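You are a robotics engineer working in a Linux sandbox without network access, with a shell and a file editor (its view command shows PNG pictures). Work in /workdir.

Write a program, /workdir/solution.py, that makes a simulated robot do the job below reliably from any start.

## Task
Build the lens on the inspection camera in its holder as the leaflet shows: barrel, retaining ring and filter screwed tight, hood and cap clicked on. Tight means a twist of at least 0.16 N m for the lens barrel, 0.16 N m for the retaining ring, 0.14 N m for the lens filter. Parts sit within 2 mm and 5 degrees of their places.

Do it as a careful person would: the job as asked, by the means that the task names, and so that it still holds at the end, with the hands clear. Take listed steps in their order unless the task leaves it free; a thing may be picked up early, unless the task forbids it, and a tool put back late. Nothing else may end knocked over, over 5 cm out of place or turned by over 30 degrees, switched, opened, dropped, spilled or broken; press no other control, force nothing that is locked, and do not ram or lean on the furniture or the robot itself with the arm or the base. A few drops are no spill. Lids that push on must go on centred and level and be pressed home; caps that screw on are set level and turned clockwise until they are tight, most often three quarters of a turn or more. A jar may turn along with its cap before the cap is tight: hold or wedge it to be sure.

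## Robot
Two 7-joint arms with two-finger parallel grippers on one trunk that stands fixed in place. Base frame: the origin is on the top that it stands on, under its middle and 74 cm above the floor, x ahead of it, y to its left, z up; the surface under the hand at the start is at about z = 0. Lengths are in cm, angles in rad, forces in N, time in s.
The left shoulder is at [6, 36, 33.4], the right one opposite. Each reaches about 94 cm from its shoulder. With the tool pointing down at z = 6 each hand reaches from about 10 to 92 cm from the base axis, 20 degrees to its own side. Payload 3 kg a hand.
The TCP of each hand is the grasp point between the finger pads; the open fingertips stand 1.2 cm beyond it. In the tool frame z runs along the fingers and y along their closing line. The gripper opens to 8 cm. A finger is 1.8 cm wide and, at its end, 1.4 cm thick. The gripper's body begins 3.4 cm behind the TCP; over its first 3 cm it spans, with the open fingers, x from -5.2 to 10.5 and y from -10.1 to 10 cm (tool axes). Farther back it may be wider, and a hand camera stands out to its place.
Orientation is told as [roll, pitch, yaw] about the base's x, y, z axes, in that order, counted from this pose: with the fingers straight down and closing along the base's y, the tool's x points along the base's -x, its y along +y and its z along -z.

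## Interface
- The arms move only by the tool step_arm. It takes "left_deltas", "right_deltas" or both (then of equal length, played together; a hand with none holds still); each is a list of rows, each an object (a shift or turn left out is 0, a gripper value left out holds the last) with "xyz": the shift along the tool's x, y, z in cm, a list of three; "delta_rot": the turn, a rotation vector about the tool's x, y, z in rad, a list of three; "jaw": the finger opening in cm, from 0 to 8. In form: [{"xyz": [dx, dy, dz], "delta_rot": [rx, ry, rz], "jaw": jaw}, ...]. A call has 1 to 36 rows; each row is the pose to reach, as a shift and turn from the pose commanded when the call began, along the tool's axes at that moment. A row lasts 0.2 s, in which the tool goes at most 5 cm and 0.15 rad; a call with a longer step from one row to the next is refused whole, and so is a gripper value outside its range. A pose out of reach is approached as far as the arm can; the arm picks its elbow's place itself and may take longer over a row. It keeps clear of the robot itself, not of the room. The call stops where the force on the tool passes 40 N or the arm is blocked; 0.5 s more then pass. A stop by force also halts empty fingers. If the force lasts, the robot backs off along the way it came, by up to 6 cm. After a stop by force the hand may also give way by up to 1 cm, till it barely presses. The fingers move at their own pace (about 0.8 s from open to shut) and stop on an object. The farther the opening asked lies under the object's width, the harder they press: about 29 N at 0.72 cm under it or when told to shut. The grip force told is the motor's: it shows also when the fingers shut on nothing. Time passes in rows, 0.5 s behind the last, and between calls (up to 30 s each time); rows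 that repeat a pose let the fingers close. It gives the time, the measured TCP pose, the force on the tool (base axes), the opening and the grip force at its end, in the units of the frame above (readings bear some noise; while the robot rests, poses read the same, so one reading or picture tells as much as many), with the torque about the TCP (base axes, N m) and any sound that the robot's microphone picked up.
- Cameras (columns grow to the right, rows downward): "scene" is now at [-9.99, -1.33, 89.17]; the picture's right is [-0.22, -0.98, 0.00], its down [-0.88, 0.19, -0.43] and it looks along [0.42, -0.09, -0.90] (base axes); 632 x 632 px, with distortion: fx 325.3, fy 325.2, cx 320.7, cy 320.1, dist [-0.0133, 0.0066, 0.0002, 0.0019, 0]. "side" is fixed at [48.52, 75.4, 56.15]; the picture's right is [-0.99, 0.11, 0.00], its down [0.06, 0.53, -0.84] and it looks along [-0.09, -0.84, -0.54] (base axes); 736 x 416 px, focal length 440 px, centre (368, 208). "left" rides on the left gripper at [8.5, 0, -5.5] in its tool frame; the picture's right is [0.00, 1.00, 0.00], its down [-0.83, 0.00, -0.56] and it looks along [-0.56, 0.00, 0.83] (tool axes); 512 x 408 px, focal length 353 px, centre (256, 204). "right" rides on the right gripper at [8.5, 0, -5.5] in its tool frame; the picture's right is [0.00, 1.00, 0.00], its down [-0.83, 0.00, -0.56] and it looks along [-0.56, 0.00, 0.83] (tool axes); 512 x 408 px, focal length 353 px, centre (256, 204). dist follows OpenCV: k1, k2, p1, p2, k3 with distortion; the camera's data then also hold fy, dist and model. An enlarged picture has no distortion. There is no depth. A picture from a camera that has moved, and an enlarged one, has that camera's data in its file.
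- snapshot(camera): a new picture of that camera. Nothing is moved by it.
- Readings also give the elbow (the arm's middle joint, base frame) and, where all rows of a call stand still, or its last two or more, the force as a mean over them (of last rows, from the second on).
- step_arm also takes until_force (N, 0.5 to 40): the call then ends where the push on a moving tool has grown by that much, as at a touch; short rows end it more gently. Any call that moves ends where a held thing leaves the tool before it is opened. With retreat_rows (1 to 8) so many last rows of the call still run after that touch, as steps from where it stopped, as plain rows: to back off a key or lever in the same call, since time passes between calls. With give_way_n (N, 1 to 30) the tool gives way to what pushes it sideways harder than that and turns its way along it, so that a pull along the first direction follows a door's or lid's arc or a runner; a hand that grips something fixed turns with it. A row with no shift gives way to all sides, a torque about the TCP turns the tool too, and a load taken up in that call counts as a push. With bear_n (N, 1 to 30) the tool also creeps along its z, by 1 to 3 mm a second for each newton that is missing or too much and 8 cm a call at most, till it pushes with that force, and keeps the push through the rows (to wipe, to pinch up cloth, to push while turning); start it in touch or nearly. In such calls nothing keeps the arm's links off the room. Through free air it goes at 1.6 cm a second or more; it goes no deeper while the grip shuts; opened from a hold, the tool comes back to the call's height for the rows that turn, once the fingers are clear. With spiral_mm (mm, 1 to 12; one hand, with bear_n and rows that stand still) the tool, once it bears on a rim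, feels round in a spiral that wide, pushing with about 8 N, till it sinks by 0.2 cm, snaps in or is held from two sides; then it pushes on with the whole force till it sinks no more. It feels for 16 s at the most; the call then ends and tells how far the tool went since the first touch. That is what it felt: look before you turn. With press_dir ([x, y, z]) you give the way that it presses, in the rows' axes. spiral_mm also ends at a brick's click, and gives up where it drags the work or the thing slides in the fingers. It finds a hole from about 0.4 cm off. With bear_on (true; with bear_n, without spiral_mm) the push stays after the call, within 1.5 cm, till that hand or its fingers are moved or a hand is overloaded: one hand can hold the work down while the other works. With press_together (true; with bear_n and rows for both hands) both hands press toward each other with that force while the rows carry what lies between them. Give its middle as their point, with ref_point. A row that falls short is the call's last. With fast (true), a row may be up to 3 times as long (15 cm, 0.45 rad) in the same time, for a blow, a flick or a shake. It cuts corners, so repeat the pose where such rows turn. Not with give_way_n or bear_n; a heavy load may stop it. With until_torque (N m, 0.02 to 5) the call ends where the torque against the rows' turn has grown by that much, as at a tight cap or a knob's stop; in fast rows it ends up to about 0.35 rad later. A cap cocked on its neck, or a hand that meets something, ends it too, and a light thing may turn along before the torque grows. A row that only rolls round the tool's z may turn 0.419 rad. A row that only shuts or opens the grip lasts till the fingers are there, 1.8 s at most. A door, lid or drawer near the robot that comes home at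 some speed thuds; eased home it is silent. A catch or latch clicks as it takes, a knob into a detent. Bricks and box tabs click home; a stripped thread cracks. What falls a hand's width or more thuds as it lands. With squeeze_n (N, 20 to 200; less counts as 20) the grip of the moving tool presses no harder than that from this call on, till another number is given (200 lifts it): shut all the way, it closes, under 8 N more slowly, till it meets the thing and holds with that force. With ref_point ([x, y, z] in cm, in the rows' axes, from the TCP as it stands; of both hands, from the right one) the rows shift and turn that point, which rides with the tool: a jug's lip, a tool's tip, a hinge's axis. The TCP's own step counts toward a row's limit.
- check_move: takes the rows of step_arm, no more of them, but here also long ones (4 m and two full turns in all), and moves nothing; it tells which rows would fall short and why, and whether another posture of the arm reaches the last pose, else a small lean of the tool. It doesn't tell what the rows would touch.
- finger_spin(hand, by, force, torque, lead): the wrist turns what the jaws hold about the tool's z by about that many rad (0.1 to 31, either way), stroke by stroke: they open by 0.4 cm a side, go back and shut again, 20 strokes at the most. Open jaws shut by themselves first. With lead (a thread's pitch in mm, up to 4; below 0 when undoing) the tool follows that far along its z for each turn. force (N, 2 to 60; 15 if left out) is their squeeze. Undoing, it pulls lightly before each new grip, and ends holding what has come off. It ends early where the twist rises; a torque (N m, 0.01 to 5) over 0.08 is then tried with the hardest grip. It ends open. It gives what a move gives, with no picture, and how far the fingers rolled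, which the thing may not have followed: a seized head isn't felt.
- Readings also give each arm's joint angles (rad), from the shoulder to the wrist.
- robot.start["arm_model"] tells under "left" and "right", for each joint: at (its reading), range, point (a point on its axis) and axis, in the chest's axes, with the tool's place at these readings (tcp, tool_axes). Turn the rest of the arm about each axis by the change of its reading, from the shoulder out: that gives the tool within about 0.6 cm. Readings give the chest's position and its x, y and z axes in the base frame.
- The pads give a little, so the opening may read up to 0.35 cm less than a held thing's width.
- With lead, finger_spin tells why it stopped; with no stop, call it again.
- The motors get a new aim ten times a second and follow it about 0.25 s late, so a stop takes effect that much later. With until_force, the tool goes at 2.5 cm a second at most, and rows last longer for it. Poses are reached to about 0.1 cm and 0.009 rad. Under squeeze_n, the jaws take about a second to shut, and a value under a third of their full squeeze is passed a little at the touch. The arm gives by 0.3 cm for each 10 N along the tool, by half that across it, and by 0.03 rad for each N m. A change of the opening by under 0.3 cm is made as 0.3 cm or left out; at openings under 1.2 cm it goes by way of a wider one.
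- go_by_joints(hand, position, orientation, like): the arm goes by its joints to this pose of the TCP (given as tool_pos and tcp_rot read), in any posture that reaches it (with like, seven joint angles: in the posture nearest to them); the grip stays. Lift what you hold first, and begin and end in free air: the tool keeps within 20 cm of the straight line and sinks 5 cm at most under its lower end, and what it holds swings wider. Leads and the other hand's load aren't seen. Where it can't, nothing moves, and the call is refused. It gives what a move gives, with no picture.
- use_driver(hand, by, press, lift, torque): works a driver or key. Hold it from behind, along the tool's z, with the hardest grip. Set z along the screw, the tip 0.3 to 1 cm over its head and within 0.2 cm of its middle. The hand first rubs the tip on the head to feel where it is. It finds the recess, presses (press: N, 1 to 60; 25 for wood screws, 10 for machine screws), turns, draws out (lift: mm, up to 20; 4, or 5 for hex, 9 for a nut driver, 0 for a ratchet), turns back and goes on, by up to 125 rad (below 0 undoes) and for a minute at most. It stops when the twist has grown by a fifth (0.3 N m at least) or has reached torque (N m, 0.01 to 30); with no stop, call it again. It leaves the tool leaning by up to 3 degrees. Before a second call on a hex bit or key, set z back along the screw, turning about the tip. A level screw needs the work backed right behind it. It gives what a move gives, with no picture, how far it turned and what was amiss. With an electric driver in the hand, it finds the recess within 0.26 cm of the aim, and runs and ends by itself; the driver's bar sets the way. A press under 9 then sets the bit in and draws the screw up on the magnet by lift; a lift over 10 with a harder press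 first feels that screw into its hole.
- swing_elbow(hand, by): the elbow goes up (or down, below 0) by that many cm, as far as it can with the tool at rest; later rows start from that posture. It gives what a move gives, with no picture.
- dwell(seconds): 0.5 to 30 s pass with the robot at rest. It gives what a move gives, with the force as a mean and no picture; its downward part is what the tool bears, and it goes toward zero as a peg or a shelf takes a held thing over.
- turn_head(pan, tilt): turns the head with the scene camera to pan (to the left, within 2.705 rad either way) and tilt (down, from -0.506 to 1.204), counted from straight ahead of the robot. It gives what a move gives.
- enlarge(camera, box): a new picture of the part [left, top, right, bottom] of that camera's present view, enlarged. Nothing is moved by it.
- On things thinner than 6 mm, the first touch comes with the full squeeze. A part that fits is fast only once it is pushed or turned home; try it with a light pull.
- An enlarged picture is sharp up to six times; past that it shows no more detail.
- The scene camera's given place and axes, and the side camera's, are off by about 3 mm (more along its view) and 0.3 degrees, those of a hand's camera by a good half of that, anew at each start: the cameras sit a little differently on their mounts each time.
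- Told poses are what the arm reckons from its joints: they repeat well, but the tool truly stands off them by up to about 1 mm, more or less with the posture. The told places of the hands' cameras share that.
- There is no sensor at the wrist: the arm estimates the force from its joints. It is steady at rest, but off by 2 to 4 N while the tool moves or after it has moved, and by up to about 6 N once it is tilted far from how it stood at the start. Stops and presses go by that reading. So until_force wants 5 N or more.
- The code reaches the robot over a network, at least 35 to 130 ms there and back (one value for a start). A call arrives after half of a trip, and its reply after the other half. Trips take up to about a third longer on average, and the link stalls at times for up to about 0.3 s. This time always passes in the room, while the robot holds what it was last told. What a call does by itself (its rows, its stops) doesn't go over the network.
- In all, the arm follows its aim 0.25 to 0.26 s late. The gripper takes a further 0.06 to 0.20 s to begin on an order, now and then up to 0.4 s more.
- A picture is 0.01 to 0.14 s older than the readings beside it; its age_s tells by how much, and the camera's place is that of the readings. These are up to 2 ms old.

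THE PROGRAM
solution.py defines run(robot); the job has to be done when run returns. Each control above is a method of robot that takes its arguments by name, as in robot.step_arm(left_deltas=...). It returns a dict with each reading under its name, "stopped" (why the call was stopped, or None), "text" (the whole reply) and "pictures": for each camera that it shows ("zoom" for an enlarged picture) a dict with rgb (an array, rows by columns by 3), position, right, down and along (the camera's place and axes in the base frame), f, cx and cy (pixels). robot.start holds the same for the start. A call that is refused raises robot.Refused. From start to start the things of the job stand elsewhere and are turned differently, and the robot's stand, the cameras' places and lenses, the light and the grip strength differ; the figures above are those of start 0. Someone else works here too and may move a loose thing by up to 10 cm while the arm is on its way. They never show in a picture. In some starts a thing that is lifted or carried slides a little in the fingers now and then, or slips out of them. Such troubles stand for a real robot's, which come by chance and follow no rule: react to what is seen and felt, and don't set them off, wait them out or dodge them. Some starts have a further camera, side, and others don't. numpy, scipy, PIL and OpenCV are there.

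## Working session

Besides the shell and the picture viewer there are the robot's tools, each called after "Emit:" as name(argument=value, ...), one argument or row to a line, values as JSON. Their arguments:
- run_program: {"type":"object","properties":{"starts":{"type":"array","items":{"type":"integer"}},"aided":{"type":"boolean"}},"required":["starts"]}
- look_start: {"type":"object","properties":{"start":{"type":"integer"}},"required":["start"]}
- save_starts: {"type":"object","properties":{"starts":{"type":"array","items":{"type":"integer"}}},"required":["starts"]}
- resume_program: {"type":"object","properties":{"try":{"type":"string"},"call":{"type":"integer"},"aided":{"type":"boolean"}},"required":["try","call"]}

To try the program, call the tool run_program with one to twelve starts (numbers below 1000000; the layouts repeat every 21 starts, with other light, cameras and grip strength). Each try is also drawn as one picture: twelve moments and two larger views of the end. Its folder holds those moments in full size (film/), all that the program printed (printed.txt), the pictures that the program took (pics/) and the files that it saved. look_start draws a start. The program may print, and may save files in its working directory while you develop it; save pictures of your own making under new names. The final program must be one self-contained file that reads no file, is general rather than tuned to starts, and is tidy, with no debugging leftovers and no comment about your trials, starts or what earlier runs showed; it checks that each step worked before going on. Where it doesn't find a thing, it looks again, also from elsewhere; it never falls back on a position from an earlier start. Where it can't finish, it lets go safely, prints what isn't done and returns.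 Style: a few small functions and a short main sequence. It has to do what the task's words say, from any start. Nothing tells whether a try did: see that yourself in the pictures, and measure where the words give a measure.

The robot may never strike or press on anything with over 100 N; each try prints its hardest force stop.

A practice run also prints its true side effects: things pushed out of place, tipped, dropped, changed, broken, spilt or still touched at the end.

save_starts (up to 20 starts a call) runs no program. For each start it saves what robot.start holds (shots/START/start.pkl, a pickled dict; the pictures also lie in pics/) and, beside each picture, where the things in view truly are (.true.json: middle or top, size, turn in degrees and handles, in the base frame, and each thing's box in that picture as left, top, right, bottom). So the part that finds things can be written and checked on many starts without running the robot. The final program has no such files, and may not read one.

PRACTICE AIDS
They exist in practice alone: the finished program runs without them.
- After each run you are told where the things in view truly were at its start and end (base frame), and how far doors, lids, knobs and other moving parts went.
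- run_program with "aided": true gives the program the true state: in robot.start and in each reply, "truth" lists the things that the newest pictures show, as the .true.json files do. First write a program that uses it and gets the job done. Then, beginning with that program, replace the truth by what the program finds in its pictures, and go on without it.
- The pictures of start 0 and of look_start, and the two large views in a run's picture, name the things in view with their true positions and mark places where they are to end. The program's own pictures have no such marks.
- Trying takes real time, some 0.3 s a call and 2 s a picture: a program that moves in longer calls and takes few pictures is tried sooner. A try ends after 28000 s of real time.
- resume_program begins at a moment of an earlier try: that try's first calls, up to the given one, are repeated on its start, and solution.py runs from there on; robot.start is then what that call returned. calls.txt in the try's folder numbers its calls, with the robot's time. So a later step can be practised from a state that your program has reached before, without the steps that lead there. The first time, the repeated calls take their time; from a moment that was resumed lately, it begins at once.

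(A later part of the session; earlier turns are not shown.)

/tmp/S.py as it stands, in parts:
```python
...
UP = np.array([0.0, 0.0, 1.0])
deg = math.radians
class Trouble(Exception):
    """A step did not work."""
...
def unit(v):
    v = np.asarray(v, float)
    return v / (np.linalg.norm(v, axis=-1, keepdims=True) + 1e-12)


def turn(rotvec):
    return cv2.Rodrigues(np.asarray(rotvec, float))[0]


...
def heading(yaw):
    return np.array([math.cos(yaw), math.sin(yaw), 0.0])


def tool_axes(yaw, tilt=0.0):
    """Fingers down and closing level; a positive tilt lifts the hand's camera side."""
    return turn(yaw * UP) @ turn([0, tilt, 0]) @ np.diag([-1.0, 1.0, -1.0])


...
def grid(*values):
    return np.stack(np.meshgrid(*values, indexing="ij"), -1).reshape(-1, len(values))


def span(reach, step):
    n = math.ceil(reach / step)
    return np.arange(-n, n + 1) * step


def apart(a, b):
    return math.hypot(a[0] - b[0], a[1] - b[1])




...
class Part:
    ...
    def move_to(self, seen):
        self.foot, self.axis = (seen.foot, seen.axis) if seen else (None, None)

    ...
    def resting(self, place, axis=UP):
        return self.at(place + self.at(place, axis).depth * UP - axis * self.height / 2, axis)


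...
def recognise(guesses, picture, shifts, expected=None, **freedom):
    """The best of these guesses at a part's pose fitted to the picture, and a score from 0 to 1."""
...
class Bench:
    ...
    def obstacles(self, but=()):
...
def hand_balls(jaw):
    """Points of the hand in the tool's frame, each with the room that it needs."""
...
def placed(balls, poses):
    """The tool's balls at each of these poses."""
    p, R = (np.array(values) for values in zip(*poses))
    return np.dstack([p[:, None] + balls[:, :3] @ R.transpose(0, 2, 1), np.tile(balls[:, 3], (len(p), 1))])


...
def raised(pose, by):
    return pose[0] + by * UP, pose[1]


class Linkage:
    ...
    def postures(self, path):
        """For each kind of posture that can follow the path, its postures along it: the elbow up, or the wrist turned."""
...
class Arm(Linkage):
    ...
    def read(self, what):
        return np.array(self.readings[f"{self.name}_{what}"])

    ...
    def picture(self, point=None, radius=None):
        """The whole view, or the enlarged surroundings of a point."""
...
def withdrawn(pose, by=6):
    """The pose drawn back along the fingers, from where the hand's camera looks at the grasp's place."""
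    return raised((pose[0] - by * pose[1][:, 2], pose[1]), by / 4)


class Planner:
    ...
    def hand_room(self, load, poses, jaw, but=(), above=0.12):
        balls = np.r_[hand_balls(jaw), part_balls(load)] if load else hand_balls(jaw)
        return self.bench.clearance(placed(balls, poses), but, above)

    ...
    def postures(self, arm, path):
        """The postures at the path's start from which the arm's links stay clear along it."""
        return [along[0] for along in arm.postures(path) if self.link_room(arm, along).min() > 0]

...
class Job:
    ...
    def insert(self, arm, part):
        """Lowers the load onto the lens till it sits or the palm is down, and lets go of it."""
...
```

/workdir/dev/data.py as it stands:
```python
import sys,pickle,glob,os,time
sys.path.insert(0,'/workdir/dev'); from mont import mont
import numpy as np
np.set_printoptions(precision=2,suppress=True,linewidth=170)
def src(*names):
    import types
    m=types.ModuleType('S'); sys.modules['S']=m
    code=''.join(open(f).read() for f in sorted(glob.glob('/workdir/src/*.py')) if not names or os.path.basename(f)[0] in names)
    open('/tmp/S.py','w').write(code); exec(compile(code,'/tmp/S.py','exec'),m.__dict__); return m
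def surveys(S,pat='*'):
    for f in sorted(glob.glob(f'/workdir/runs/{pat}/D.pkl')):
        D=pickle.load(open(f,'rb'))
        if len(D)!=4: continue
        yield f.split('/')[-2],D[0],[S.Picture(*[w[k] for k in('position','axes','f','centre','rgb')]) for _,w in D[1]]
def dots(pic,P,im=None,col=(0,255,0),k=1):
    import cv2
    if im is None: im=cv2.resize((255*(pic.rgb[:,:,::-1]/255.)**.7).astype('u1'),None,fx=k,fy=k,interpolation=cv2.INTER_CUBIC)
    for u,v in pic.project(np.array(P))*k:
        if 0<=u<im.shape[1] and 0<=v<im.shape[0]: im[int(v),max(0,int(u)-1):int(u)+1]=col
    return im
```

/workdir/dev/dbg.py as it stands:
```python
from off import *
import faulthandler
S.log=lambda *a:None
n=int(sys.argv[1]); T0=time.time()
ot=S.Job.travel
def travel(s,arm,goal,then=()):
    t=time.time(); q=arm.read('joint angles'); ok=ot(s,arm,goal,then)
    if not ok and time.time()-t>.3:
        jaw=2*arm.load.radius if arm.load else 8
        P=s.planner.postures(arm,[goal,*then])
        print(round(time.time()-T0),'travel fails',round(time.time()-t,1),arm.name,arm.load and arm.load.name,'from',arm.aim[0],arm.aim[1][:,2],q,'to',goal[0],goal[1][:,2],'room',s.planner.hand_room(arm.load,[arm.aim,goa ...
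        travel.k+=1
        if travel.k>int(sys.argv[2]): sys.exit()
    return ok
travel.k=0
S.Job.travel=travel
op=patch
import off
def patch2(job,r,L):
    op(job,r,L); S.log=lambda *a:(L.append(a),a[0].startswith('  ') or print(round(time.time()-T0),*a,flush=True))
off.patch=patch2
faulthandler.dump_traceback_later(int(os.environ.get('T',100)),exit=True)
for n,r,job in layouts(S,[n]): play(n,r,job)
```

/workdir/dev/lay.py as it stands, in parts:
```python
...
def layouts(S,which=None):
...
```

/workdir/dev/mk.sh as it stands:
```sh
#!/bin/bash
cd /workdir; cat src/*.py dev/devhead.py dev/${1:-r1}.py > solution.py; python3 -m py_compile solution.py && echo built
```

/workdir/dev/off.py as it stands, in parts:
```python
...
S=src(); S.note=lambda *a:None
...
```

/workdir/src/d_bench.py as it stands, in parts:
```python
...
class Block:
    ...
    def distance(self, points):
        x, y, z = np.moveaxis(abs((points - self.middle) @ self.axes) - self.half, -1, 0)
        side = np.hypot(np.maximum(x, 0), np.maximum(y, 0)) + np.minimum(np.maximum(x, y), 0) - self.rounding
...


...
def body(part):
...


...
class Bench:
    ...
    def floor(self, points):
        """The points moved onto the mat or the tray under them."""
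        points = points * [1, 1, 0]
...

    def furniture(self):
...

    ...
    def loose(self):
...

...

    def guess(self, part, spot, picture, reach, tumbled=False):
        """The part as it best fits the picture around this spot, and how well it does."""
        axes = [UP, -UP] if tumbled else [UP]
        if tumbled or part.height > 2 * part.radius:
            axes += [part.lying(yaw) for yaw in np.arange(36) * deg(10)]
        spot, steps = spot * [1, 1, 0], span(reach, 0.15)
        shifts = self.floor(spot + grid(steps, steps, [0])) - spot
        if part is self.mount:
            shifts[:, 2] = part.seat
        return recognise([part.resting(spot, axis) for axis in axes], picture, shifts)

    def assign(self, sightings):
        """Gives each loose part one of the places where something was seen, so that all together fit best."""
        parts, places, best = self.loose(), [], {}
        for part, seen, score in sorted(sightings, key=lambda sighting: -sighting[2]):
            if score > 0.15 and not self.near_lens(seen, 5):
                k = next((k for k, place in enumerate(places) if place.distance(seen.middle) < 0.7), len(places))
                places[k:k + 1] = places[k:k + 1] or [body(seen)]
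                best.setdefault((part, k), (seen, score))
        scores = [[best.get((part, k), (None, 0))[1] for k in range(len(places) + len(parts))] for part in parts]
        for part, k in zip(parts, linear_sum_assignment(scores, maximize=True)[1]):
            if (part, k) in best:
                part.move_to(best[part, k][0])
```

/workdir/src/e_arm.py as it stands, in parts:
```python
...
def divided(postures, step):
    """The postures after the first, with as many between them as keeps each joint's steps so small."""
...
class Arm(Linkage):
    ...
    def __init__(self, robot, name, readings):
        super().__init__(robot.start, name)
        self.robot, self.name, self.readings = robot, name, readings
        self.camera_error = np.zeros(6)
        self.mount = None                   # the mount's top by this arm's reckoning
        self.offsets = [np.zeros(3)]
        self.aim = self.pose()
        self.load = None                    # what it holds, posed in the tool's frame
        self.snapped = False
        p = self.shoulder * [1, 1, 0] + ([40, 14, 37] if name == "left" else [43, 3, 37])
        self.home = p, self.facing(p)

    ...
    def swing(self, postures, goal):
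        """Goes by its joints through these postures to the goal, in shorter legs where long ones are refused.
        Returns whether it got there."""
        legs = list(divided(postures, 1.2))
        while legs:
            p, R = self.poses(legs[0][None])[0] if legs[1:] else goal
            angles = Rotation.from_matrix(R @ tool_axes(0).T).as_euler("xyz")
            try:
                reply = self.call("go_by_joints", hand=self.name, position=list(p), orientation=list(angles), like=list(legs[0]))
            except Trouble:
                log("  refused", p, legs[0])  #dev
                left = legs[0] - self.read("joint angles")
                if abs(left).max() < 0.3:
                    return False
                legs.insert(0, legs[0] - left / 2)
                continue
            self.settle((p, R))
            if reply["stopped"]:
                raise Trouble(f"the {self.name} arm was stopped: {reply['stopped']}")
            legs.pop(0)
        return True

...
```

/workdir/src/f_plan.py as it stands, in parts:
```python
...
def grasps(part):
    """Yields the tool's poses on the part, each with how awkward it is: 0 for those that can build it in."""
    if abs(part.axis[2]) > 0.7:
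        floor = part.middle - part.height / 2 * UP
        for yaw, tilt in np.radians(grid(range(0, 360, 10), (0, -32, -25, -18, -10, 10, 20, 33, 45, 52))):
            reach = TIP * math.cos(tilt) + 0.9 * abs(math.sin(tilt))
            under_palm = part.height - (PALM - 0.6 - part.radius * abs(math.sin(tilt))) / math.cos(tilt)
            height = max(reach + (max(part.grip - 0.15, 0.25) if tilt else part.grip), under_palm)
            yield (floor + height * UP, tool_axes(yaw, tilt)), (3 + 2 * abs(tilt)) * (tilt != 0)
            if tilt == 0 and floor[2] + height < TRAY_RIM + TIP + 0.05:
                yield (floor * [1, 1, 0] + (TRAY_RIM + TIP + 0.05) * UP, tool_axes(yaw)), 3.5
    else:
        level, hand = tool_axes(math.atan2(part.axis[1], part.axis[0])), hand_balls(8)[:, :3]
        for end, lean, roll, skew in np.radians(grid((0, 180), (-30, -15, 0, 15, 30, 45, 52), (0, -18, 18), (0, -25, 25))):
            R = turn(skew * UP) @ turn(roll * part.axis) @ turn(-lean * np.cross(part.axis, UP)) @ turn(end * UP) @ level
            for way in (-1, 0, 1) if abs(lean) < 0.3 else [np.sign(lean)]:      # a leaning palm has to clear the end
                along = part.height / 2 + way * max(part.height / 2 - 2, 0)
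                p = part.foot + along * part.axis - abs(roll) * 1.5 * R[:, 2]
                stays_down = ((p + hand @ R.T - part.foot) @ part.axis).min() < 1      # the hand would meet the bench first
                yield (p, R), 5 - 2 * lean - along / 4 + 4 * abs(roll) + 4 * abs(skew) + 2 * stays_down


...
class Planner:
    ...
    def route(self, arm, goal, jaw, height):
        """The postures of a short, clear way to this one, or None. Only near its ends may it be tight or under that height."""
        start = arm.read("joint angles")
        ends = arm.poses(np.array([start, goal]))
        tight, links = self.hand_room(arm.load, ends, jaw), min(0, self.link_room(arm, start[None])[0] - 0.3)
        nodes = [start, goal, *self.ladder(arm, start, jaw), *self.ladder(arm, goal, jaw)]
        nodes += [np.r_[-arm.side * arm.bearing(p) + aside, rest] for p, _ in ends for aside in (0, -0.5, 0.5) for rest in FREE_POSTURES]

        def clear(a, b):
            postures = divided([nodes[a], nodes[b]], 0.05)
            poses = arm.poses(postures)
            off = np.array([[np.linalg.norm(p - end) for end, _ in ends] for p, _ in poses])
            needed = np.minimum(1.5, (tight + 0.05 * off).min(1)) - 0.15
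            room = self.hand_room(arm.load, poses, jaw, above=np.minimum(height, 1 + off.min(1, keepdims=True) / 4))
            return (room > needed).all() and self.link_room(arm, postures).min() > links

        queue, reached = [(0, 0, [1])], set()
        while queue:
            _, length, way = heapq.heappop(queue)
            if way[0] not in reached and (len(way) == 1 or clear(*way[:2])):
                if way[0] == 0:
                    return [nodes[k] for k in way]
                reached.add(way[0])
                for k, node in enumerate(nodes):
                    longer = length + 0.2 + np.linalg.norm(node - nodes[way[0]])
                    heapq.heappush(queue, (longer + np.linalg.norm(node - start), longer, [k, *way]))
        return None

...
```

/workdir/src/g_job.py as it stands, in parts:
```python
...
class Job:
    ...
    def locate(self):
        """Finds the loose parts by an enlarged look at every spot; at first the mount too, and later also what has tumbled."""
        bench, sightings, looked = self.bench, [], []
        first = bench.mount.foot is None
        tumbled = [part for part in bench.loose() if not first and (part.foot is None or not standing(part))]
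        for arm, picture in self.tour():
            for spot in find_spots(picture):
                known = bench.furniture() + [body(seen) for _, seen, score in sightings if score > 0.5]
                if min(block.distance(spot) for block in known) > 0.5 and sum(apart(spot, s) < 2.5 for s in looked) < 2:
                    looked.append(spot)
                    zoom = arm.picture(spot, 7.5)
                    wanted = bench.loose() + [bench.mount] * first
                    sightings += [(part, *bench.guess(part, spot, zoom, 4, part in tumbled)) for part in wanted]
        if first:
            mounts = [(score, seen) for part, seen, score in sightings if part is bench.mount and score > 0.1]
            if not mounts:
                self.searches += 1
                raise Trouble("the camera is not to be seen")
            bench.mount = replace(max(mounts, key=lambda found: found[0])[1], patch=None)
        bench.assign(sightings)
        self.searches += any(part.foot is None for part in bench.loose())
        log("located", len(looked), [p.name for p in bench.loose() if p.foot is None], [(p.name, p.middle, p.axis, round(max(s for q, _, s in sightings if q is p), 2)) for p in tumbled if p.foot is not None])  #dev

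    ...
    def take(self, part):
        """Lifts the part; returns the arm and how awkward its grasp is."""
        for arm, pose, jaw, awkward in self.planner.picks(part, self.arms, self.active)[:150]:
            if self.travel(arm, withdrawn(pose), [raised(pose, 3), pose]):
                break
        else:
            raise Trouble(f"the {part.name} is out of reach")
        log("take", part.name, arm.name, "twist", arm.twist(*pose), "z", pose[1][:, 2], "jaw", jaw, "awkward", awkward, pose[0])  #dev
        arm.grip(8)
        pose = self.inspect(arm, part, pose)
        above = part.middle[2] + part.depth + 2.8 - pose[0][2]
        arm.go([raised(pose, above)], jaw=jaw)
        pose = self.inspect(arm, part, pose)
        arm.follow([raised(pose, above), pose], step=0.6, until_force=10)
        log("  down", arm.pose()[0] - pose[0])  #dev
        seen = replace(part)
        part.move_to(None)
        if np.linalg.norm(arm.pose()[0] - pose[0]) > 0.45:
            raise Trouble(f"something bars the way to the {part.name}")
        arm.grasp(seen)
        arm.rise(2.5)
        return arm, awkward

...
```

View /workdir/out/n.png

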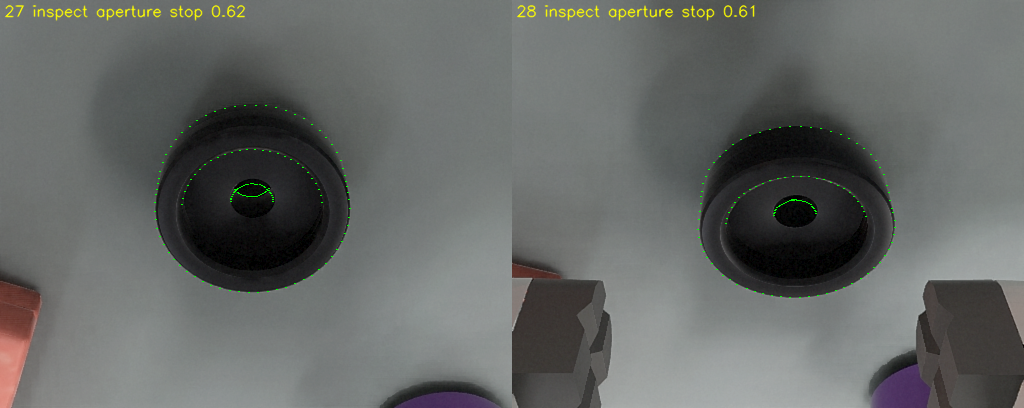

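View /workdir/runs/037_start22/film.png

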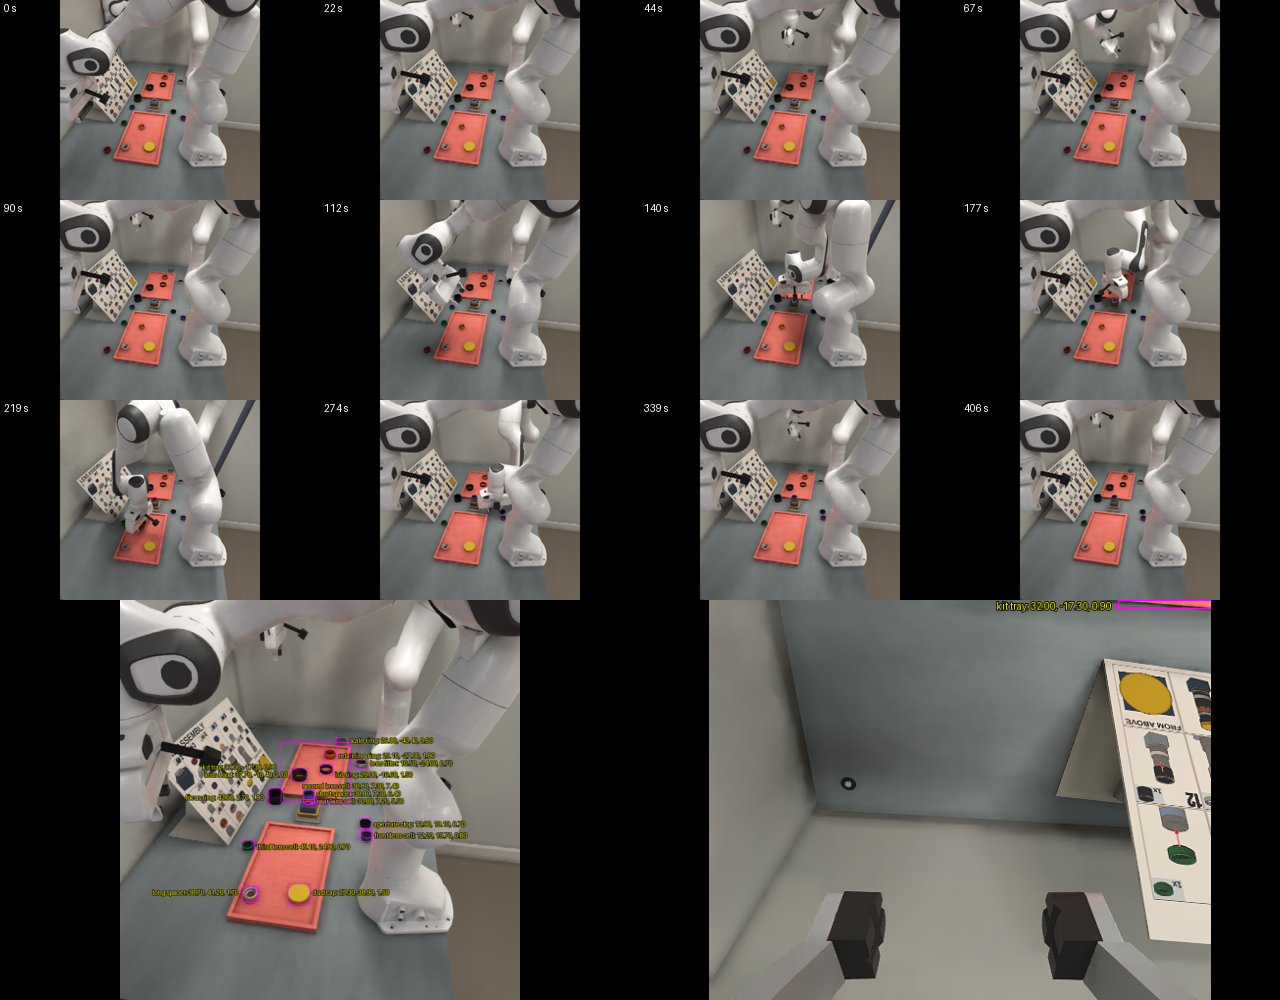

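```bash
cd /workdir && python3 - <<'E'
def sub(f,a,b,n=1):
    s=open(f).read(); assert s.count(a)>=1,(f,a); open(f,'w').write(s.replace(a,b) if n==0 else s.replace(a,b,n))
f='src/d_bench.py'; s=open(f).read()
a=s.index('    def guess('); b=s.index('    def assign(')
s=s[:a]+'''    def in_sight(self, point, eye):
        """Whether a part can lie there and be seen; the leaflet's drawings are no parts."""
        return (min(block.distance(point) for block in self.furniture()) > 0.5
                and self.leaflet[0].distance(np.linspace(point, eye, 30)).min() > 0)

    def guesses(self, part, spot, picture, tumbled):
        """Yields the part as it best fits the picture around this spot, in each way that it may rest, with a score."""
        lying = [part.lying(yaw) for yaw in np.arange(36) * deg(10)]
        ways = [([UP], 1), ([-UP], 0.9 * tumbled), (lying, 1 if part.height > 2 * part.radius else 0.85 * tumbled)]
        spot, steps = spot * [1, 1, 0], span(4, 0.15)
        shifts = self.floor(spot + grid(steps, steps, [0])) - spot
        if part is self.mount:
            shifts[:, 2] = part.seat
        for axes, likely in ways:
            if likely:
                seen, score = recognise([part.resting(spot, axis) for axis in axes], picture, shifts)
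                yield part, seen, score * likely * self.in_sight(seen.middle, picture.position)

'''+s[b:]
open(f,'w').write(s)
sub('src/g_job.py','''                known = bench.furniture() + [body(seen) for _, seen, score in sightings if score > 0.5]
                if min(block.distance(spot) for block in known) > 0.5 and sum(apart(spot, s) < 2.5 for s in looked) < 2:
                    looked.append(spot)
                    zoom = arm.picture(spot, 7.5)
                    wanted = bench.loose() + [bench.mount] * first
                    sightings += [(part, *bench.guess(part, spot, zoom, 4, part in tumbled)) for part in wanted]
''','''                known = any(score > 0.5 and body(seen).distance(spot) < 0.5 for _, seen, score in sightings)
                if not known and bench.in_sight(spot, picture.position) and sum(apart(spot, s) < 2.5 for s in looked) < 2:
                    looked.append(spot)
                    zoom = arm.picture(spot, 7.5)
                    for part in bench.loose() + [bench.mount] * first:
                        sightings += bench.guesses(part, spot, zoom, part in tumbled)
''')
sub('src/g_job.py','''        else:
            raise Trouble(f"the {part.name} is out of reach")''','''        else:
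            if self.planner.whim % 3 == 2:
                part.move_to(None)
                self.searches += 1
            raise Trouble(f"the {part.name} is out of reach")''')
sub('src/d_bench.py','''        lying = [part.lying(yaw) for yaw in np.arange(36) * deg(10)]
''','''        along_x = part.lying(0)
        lying = [turn(yaw * UP) @ along_x for yaw in np.arange(36) * deg(10)]
''')
E
cat /tmp/o1 | tail -n +10; T=150 python3 dev/dbg.py 6 3 >/tmp/o3 2>&1 & T=150 python3 dev/dbg.py 7 3 >/tmp/o2 2>&1; wait; cat /tmp/o3 /tmp/o2 | grep -B1 -A1 "fails\|TROU" | cut -c1-260
```

```text
13 ok calls 276 sim 418 cpu 35 mount [30.78  7.19] extra takes [('lens barrel', 1.6), ('dust cap', 3.7)] set()
19 take aperture stop left twist -0.04501937371813336 z [ 0.  0. -1.] jaw 4.8 awkward 0.0 [45.2 23.7  1.8]
25 travel fails 1.3 left None from [46. 50. 37.] [ 0.  0. -1.] [-0.34 -0.4   0.    2.4  -0.    1.15 -0.  ] to [10.5  9.6  9.3] [ 0.  0. -1.] room [2. 2.] postures 1
27 travel fails 1.4 left None from [46. 50. 37.] [ 0.  0. -1.] [-0.34 -0.4   0.    2.4  -0.    1.15 -0.  ] to [10.5  9.6  9.3] [ 0.  0. -1.] room [2. 2.] postures 1
27 take third lens cell left twist -0.8669636028088525 z [ 0.  0. -1.] jaw 4.8 awkward 0.0 [10.5  9.6  1.8]
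34 travel fails 7.2 left third lens cell from [10.5  9.6  4.3] [ 0.  0. -1.] [ 1.79  0.36 -0.6   2.66 -2.29 -0.27  1.26] to [34.15  3.47 12.4 ] [ 0.  0. -1.] room [2.   1.53] postures 3
42 travel fails 7.9 left third lens cell from [10.5  9.6  4.3] [ 0.  0. -1.] [ 1.79  0.36 -0.6   2.66 -2.29 -0.27  1.26] to [31.82  2.34 12.4 ] [ 0.  0. -1.] room [2.   1.53] postures 3
4 take rear lens cell left twist -2.5982820595432 z [-0.17  0.   -0.98] jaw 4.8 awkward 3.349065850398866 [19.7  27.7   1.79]
--
40 take lens hood right twist 0.2970053015989358 z [ 0.  0. -1.] jaw 6.800000000000001 awkward 0.0 [ 37.8 -19.8   3.4]
42 travel fails 1.4 left None from [45.99 49.98 37.  ] [ 0.  0. -1.] [-0.34 -0.4   0.    2.4  -0.    1.15 -0.  ] to [8.4 9.4 9.4] [ 0.  0. -1.] room [2.   1.02] postures 1
42 take dust cap left twist -0.7885541308300372 z [ 0.  0. -1.] jaw 6.779999999999999 awkward 0.0 [8.4 9.4 1.9]
46 travel fails 3.7 left dust cap from [8.4 9.4 4.4] [ 0.  0. -1.] [ 1.88  0.36 -0.62  2.67 -2.28 -0.27  1.33] to [33.17 -7.14 20.05] [ 0.  0. -1.] room [0.67 1.5 ] postures 3
50 travel fails 3.7 left dust cap from [8.4 9.4 4.4] [ 0.  0. -1.] [ 1.88  0.36 -0.62  2.67 -2.28 -0.27  1.33] to [30.7  -7.91 20.05] [ 0.  0. -1.] room [0.67 1.5 ] postures 3
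54 travel fails 4.0 left dust cap from [8.4 9.4 4.4] [ 0.  0. -1.] [ 1.88  0.36 -0.62  2.67 -2.28 -0.27  1.33] to [34.93 -5.24 20.05] [ 0.  0. -1.] room [0.67 1.5 ] postures 3
```

```bash
cd /workdir && python3 - <<'E'
def sub(f,a,b,n=1):
    s=open(f).read(); assert s.count(a)>=1,(f,a); open(f,'w').write(s.replace(a,b) if n==0 else s.replace(a,b,n))
sub('src/f_plan.py','nodes = [start, goal, *self.ladder','nodes = [start, goal, *arm.trail, *self.ladder')
sub('src/e_arm.py','''        self.snapped = False
''','''        self.trail = []                     # the postures by which it came
        self.snapped = False
''')
sub('src/e_arm.py','''        legs = list(divided(postures, 1.2))
''','''        self.trail, legs = postures, list(divided(postures, 1.2))
''')
E
cat /tmp/o1 | tail -n +11; pkill -f dev/off.py; T=150 python3 dev/dbg.py 6 3 >/tmp/o3 2>&1 & T=150 python3 dev/dbg.py 15 6 >/tmp/o2 2>&1; wait; cat /tmp/o3 /tmp/o2 | grep -B1 -A1 "fails\|TROU\|calls\|File" | cut -c1-260
```

```text
15 ok calls 268 sim 398 cpu 37 mount [ 30.67 -12.89] extra takes [('lens barrel', 5.5), ('lens barrel', 2.9)] set()
13 take aperture stop left twist -0.04501937371813336 z [ 0.  0. -1.] jaw 4.8 awkward 0.0 [45.2 23.7  1.8]
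17 travel fails 0.9 left None from [46. 50. 37.] [ 0.  0. -1.] [-0.34 -0.4   0.    2.4  -0.    1.15 -0.  ] to [10.5  9.6  9.3] [ 0.  0. -1.] room [2. 2.] postures 1
18 travel fails 1.0 left None from [46. 50. 37.] [ 0.  0. -1.] [-0.34 -0.4   0.    2.4  -0.    1.15 -0.  ] to [10.5  9.6  9.3] [ 0.  0. -1.] room [2. 2.] postures 1
18 take third lens cell left twist -0.8669636028088525 z [ 0.  0. -1.] jaw 4.8 awkward 0.0 [10.5  9.6  1.8]
--
46 take dust cap right twist 0.7267928910074785 z [ 0.  0. -1.] jaw 6.779999999999999 awkward 0.0 [20.8  8.6  1.9]
6 ok calls 282 sim 417 cpu 46 mount [30.88  7.25] extra takes [('long spacer', 3.3), ('lens barrel', 2.4), ('scale ring', 4.2)] set()
3 take rear lens cell left twist 0.1479930994746237 z [ 0.  0. -1.] jaw 4.8 awkward 0.0 [37.9 18.7  2.6]
--
32 take dust cap left twist -1.0791036408016108 z [ 0.  0. -1.] jaw 6.779999999999999 awkward 0.0 [12.9  3.1  1.9]
15 ok calls 269 sim 399 cpu 32 mount [ 30.67 -12.89] extra takes [('lens barrel', 5.5), ('lens barrel', 2.9)] set()
```

```bash
cd /workdir && cat > dev/t24.py <<'E'
from off import *
S.log=lambda *a:None
import collections
for n,r,job in layouts(S,[2]):
    b=job.bench; P=job.planner; part=b.parts[1]; b.parts[0].foot=None; print(part.foot,[(p.name,p.middle) for p in b.parts if p.foot is not None and S.apart(p.middle,part.middle)<14])
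    for tilt in (33,45,52,56,60,65):
      for back in (0,.5,.8):
        C=collections.Counter(); good=[]
        for yaw in range(0,360,10):
            t=np.radians(tilt); R=S.tool_axes(np.radians(yaw),t); h=1.2*np.cos(t)+.9*np.sin(t)+.45
            p=part.foot+h*S.UP-back*S.unit(R[:,2]*[1,1,0]); pose=p,R
            room=min(P.hand_room(None,[S.raised(pose,by)],o,[part])[0] for by,o in((0,3.4),(0,4.1),(2.5,4.1),(5,4.1)))
            if room<.03: C['room']+=1; continue
            for arm in job.arms:
                if P.hand_room(None,[S.withdrawn(pose)],8)[0]<0: C['hand']+=1; continue
                path=[S.withdrawn(pose),S.raised(pose,3),pose]
                if not len(arm.postures(path)): C['ik']+=1
                elif not P.postures(arm,path): C['link']+=1
                else: good.append((arm.name,yaw,round(room,2)))
        print(tilt,back,dict(C),good)
E
python3 dev/t24.py
```

```text
[18.  32.8  0. ] [('short spacer', array([18. , 32.8,  0.6])), ('front lens cell', array([30. , 31.6,  1.6]))]
33 0 {'room': 36} []
33 0.5 {'room': 36} []
33 0.8 {'room': 36} []
45 0 {'room': 36} []
45 0.5 {'room': 36} []
45 0.8 {'room': 36} []
52 0 {'room': 36} []
52 0.5 {'room': 36} []
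52 0.8 {'room': 36} []
56 0 {'room': 36} []
56 0.5 {'room': 36} []
56 0.8 {'room': 36} []
60 0 {'room': 36} []
60 0.5 {'room': 36} []
60 0.8 {'room': 36} []
65 0 {'room': 36} []
65 0.5 {'room': 36} []
65 0.8 {'room': 36} []
```

```bash
cd /workdir && cat > dev/t24.py <<'E'
from off import *
S.log=lambda *a:None
for n,r,job in layouts(S,[2]):
    b=job.bench; P=job.planner; part=b.parts[1]; b.parts[0].foot=None; O=b.obstacles([part])
    for tilt in (45,52,56,60,65):
      for back in (0,.5):
        best=[]
        for yaw in range(0,360,5):
            t=np.radians(tilt); R=S.tool_axes(np.radians(yaw),t); h=1.2*np.cos(t)+.9*np.sin(t)+.45
            p=part.foot+h*S.UP-back*S.unit(R[:,2]*[1,1,0]); pose=p,R
            B=S.placed(S.hand_balls(4.1),[pose])[0]; D=np.array([o.distance(B[:,:3])-B[:,3] for o in O]); k,j=np.unravel_index(D.argmin(),D.shape)
            best.append((round(D.min(),2),yaw,O[k].middle,S.hand_balls(4.1)[j],'floor',round((B[:,2]-B[:,3]-b.floor(B[:,:3])[:,2]).min(),2)))
        print(tilt,back,max(best,key=lambda q:q[0]))
E
python3 dev/t24.py
```

```text
45 0 (np.float64(-0.93), 345, array([ 6, 36,  0]), array([10.1 , -1.8 , -5.9 ,  0.45]), 'floor', np.float64(0.45))
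45 0.5 (np.float64(-0.44), 345, array([ 6, 36,  0]), array([10.1 , -1.8 , -5.9 ,  0.45]), 'floor', np.float64(0.45))
52 0 (np.float64(0.38), 345, array([22.35, 31.32,  0.  ]), array([-2.1,  0. , -3.8,  0.5]), 'floor', np.float64(-0.17))
52 0.5 (np.float64(0.38), 0, array([22.35, 31.32,  0.  ]), array([-2.1, -9.8, -3.8,  0.5]), 'floor', np.float64(-0.17))
56 0 (np.float64(0.05), 0, array([22.35, 31.32,  0.  ]), array([-2.1, -9.8, -3.8,  0.5]), 'floor', np.float64(-0.69))
56 0.5 (np.float64(0.05), 0, array([22.35, 31.32,  0.  ]), array([-2.1, -9.8, -3.8,  0.5]), 'floor', np.float64(-0.69))
60 0 (np.float64(-0.29), 335, array([22.35, 31.32,  0.  ]), array([-2.1,  0. , -3.8,  0.5]), 'floor', np.float64(-1.21))
60 0.5 (np.float64(-0.29), 15, array([22.35, 31.32,  0.  ]), array([-2.1,  0. , -3.8,  0.5]), 'floor', np.float64(-1.21))
65 0 (np.float64(-0.72), 0, array([22.35, 31.32,  0.  ]), array([-2.1, -9.8, -3.8,  0.5]), 'floor', np.float64(-1.85))
65 0.5 (np.float64(-0.69), 315, array([22.35, 31.32,  0.  ]), array([-2.1 ,  1.96, -3.8 ,  0.5 ]), 'floor', np.float64(-1.85))
```

```bash
cd /workdir && python3 - <<'E'
def sub(f,a,b,n=1):
    s=open(f).read(); assert s.count(a)>=1,(f,a); open(f,'w').write(s.replace(a,b) if n==0 else s.replace(a,b,n))
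sub('src/f_plan.py','10, 20, 33, 45, 52))):','10, 20, 33, 42, 48, 52))):')
sub('src/f_plan.py','''            yield (floor + height * UP, tool_axes(yaw, tilt)), (3 + 2 * abs(tilt)) * (tilt != 0)
''','''            back = 0.5 * (tilt > 0.7) * heading(yaw)        # so the pads' lowest corners meet the part's middle
            yield (floor + height * UP + back, tool_axes(yaw, tilt)), (3 + 2 * abs(tilt)) * (tilt != 0)
''')
E
python3 -c "
import sys; sys.path.insert(0,'dev')
from data import *
S=src(); print(S.tool_axes(0,.8)[:,2])"; V=1 python3 dev/off.py 2 | cut -c1-200 | head -12
```

```text
[-0.72  0.   -0.7 ]
2 ok calls 306 sim 470 cpu 54 mount [30.96  6.98] extra takes [('short spacer', 4.7), ('lens barrel', 9.5), ('lens barrel', 2.9), ('dust cap', 3.5)] set()
    take rear lens cell left twist -0.8743013205382434 z [ 0.  0. -1.] jaw 4.8 awkward 0.0 [35.4 19.1  2.6]
    take short spacer left twist 0.5490551686545405 z [-0.73 -0.13 -0.67] jaw 8 awkward 4.675516081914557 [18.83 30.97  1.92]
    put down -2.0800659965017325 [ 0.6   0.44 -0.67] [33.6  23.7   2.72]
    take short spacer left twist 0.056127621003988326 z [ 0.  0. -1.] jaw 4.8 awkward 0.0 [34.  24.   2.6]
    take second lens cell left twist 1.2470071614797151 z [ 0.  0. -1.] jaw 4.8 awkward 0.0 [31.  44.4  2.6]
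    take aperture stop left twist -0.06246322443176268 z [ 0.  0. -1.] jaw 4.8 awkward 0.0 [36.3 32.6  2.6]
    take third lens cell left twist 0.45850786491459006 z [ 0.  0. -1.] jaw 4.8 awkward 0.0 [29.5 51.7  1.8]
    take long spacer left twist 0.00695056071569903 z [ 0.  0. -1.] jaw 4.8 awkward 0.0 [50.6 35.7  1.8]
    take front lens cell left twist 0.00718993683163574 z [ 0.  0. -1.] jaw 4.8 awkward 0.0 [30.  31.6  2.6]
    take lens barrel right twist -1.0520737125593624 z [ 0.31  0.04 -0.95] jaw 6.18 awkward 9.501966313430247 [40.03 -9.25  3.59]
    put down -0.5533609533311707 [ 0.34 -0.01 -0.94] [ 34.8  -18.01   3.59]
```

```bash
cd /workdir && cp runs/037_start22/state_3.pkl dev/state.pkl && dev/mk.sh r1; nohup python3 dev/off.py 4 7 9 16 17 18 19 20 > /tmp/o1 2>&1 &
```

```text
built
```

Emit:
resume_program(
  try="037_start22",
  call=275,
  aided=true,
)

```text
start 22: the program ran to its end; ended at 1787 s after 1392 calls; force stops 0; side effects: none; picture: runs/038_start22/film.png
truly, at the start (base frame, cm): rear lens cell middle [47.2, 43.5, 0.7], turned -98.0 degrees; short spacer middle [34.3, 26.7, 1.4], turned -107.0 degrees; second lens cell middle [44.4, 10.9, 0.8], turned 51.0 degrees; aperture stop middle [18.5, 10.9, 0.7], turned 115.0 degrees; third lens cell middle [45.1, 24.8, 0.7], turned 1.0 degrees; long spacer middle [38.7, 41.2, 1.7], turned -7.0 degrees; front lens cell middle [12.2, 15.7, 0.8], turned -103.0 degrees; iris ring middle [29.0, -16.6, 1.5], turned -77.0 degrees; scale ring middle [26.0, -40.4, 0.6], turned -179.0 degrees; focus ring middle [43.0, 2.7, 1.8], turned -24.0 degrees; lens barrel middle [8.2, -22.1, 2.2], turned 33.0 degrees; retaining ring middle [29.1, -27.0, 1.8], turned 75.0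 degrees; lens filter middle [16.5, -24.0, 0.7], turned -8.0 degrees; lens hood middle [37.7, -10.4, 2.1], turned -30.0 degrees; dust cap middle [27.3, 38.9, 1.5], turned 163.0 degrees; kit tray middle [32.0, 31.2, 0.9], turned -90.0 degrees
truly, at the end (base frame, cm): rear lens cell middle [30.8, 7.2, 5.5], turned -156.0 degrees; short spacer middle [30.8, 7.2, 6.4], turned -136.0 degrees; second lens cell middle [30.9, 7.2, 7.4], turned 32.0 degrees; aperture stop middle [30.9, 7.2, 8.4], turned 129.0 degrees; third lens cell middle [30.9, 7.2, 9.4], turned -38.0 degrees; long spacer middle [30.9, 7.2, 10.6], turned -66.0 degrees; front lens cell middle [30.9, 7.2, 11.9], turned -52.0 degrees; iris ring middle [30.7, 7.2, 6.0], turned -57.0 degrees; scale ring middle [30.8, 7.2, 7.3], turned -68.0 degrees; focus ring middle [30.8, 7.2, 9.7], turned 7.0 degrees; lens barrel middle [30.8, 7.2, 8.5], turned -44.0 degrees; retaining ring middle [30.8, 7.2, 12.7], turned -164.0 degrees; lens filter middle [38.5, -5.3, 1.5], turned 45.0 degrees; lens hood middle [37.6, -10.4, 2.1], turned -30.0 degrees; dust cap middle [27.3, 38.9, 1.5], turned 163.0 degrees; kit tray middle [31.9, -17.3, 0.9], turned -90.0 degrees
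take lens filter left twist -1.19 z [ 0.  0. -1.] jaw 6.18 awkward 3.5 [38.28 -5.18  2.95]
  [68] inspect lens filter 0.67 [ 0.06 -0.07  0.  ] | true [38.3, -5.2] [0.8, 2.2] 0 seen [38.34 -5.25] 0.8
  [69] inspect lens filter 0.59 [ 0.01 -0.04 -0.  ] | true [38.3, -5.2] [0.8, 2.2] 0 seen [38.35 -5.29] 0.8
  down [ 0.03 -0.08  0.03]
  gap 3.85 25.9
TROUBLE 1282 the fingers missed the lens filter
located 30 [] [('lens filter', array([38.35, -5.16,  1.5 ]), array([ 0., -0.,  1.]), np.float64(0.62))]
take lens filter right twist 0.06 z [ 0.  0. -1.] jaw 6.18 awkward 3.5 [38.35 -5.16  2.95]
  [70] inspect lens filter 0.64 [ 0.07  0.01 -0.  ] | true [38.4, -5.2] [0.8, 2.2] 0 seen [38.42 -5.14] 0.8
  [71] inspect lens filter 0.56 [0.   0.01 0.  ] | true [38.4, -5.2] [0.8, 2.2] 0 seen [38.43 -5.13] 0.8
  down [0.02 0.02 0.01]
  gap 3.96 21.4
TROUBLE 1374 the fingers missed the lens filter
located 32 [] [('lens filter', array([38.54, -5.25,  1.5 ]), array([0., 0., 1.]), np.float64(0.73))]
take lens filter right twist -1.34 z [ 0.  0. -1.] jaw 6.18 awkward 3.5 [38.54 -5.25  2.95]
  [72] inspect lens filter 0.66 [0.04 0.06 0.  ] | true [38.5, -5.3] [0.8, 2.2] 0 seen [38.57 -5.19] 0.8
  [73] inspect lens filter 0.54 [-0.02  0.02  0.  ] | true [38.5, -5.3] [0.8, 2.2] 0 seen [38.55 -5.17] 0.8
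  down [-0.01  0.06  0.04]
  gap 3.87 21.7
TROUBLE 1470 the fingers missed the lens filter
located 31 [] [('lens filter', array([38.57, -5.25,  1.5 ]), array([0., 0., 1.]), np.float64(0.76))]
take lens filter left twist -0.32 z [ 0.  0. -1.] jaw 6.18 awkward 3.5 [38.57 -5.25  2.95]
  [74] inspect lens filter 0.62 [ 0.03 -0.05  0.  ] | true [38.6, -5.3] [0.8, 2.2] 0 seen [38.6 -5.3] 0.8
  [75] inspect lens filter 0.59 [-0.06 -0.07  0.  ] | true [38.6, -5.3] [0.8, 2.2] 0 seen [38.54 -5.37] 0.8
  down [ 0.01 -0.    0.02]
  gap 3.96 21.7
TROUBLE 1563 the fingers missed the lens filter
located 29 [] [('lens filter', array([38.44, -5.23,  1.5 ]), array([ 0., -0.,  1.]), np.float64(0.62))]
take lens filter right twist -0.29 z [ 0.  0. -1.] jaw 6.18 awkward 3.5 [38.44 -5.23  2.95]
  [76] inspect lens filter 0.65 [ 0.11  0.05 -0.  ] | true [38.5, -5.3] [0.8, 2.2] 0 seen [38.55 -5.18] 0.8
  [77] inspect lens filter 0.46 [-0.01 -0.    0.  ] | true [38.5, -5.3] [0.8, 2.2] 0 seen [38.54 -5.18] 0.8
  down [-0.03 -0.01  0.05]
  gap 3.87 26.2
TROUBLE 1654 the fingers missed the lens filter
GAVE UP the fingers missed the lens filter
STATE end call 1654 clock 1782.6
END calls 1658 real 1865 cpu 378
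```

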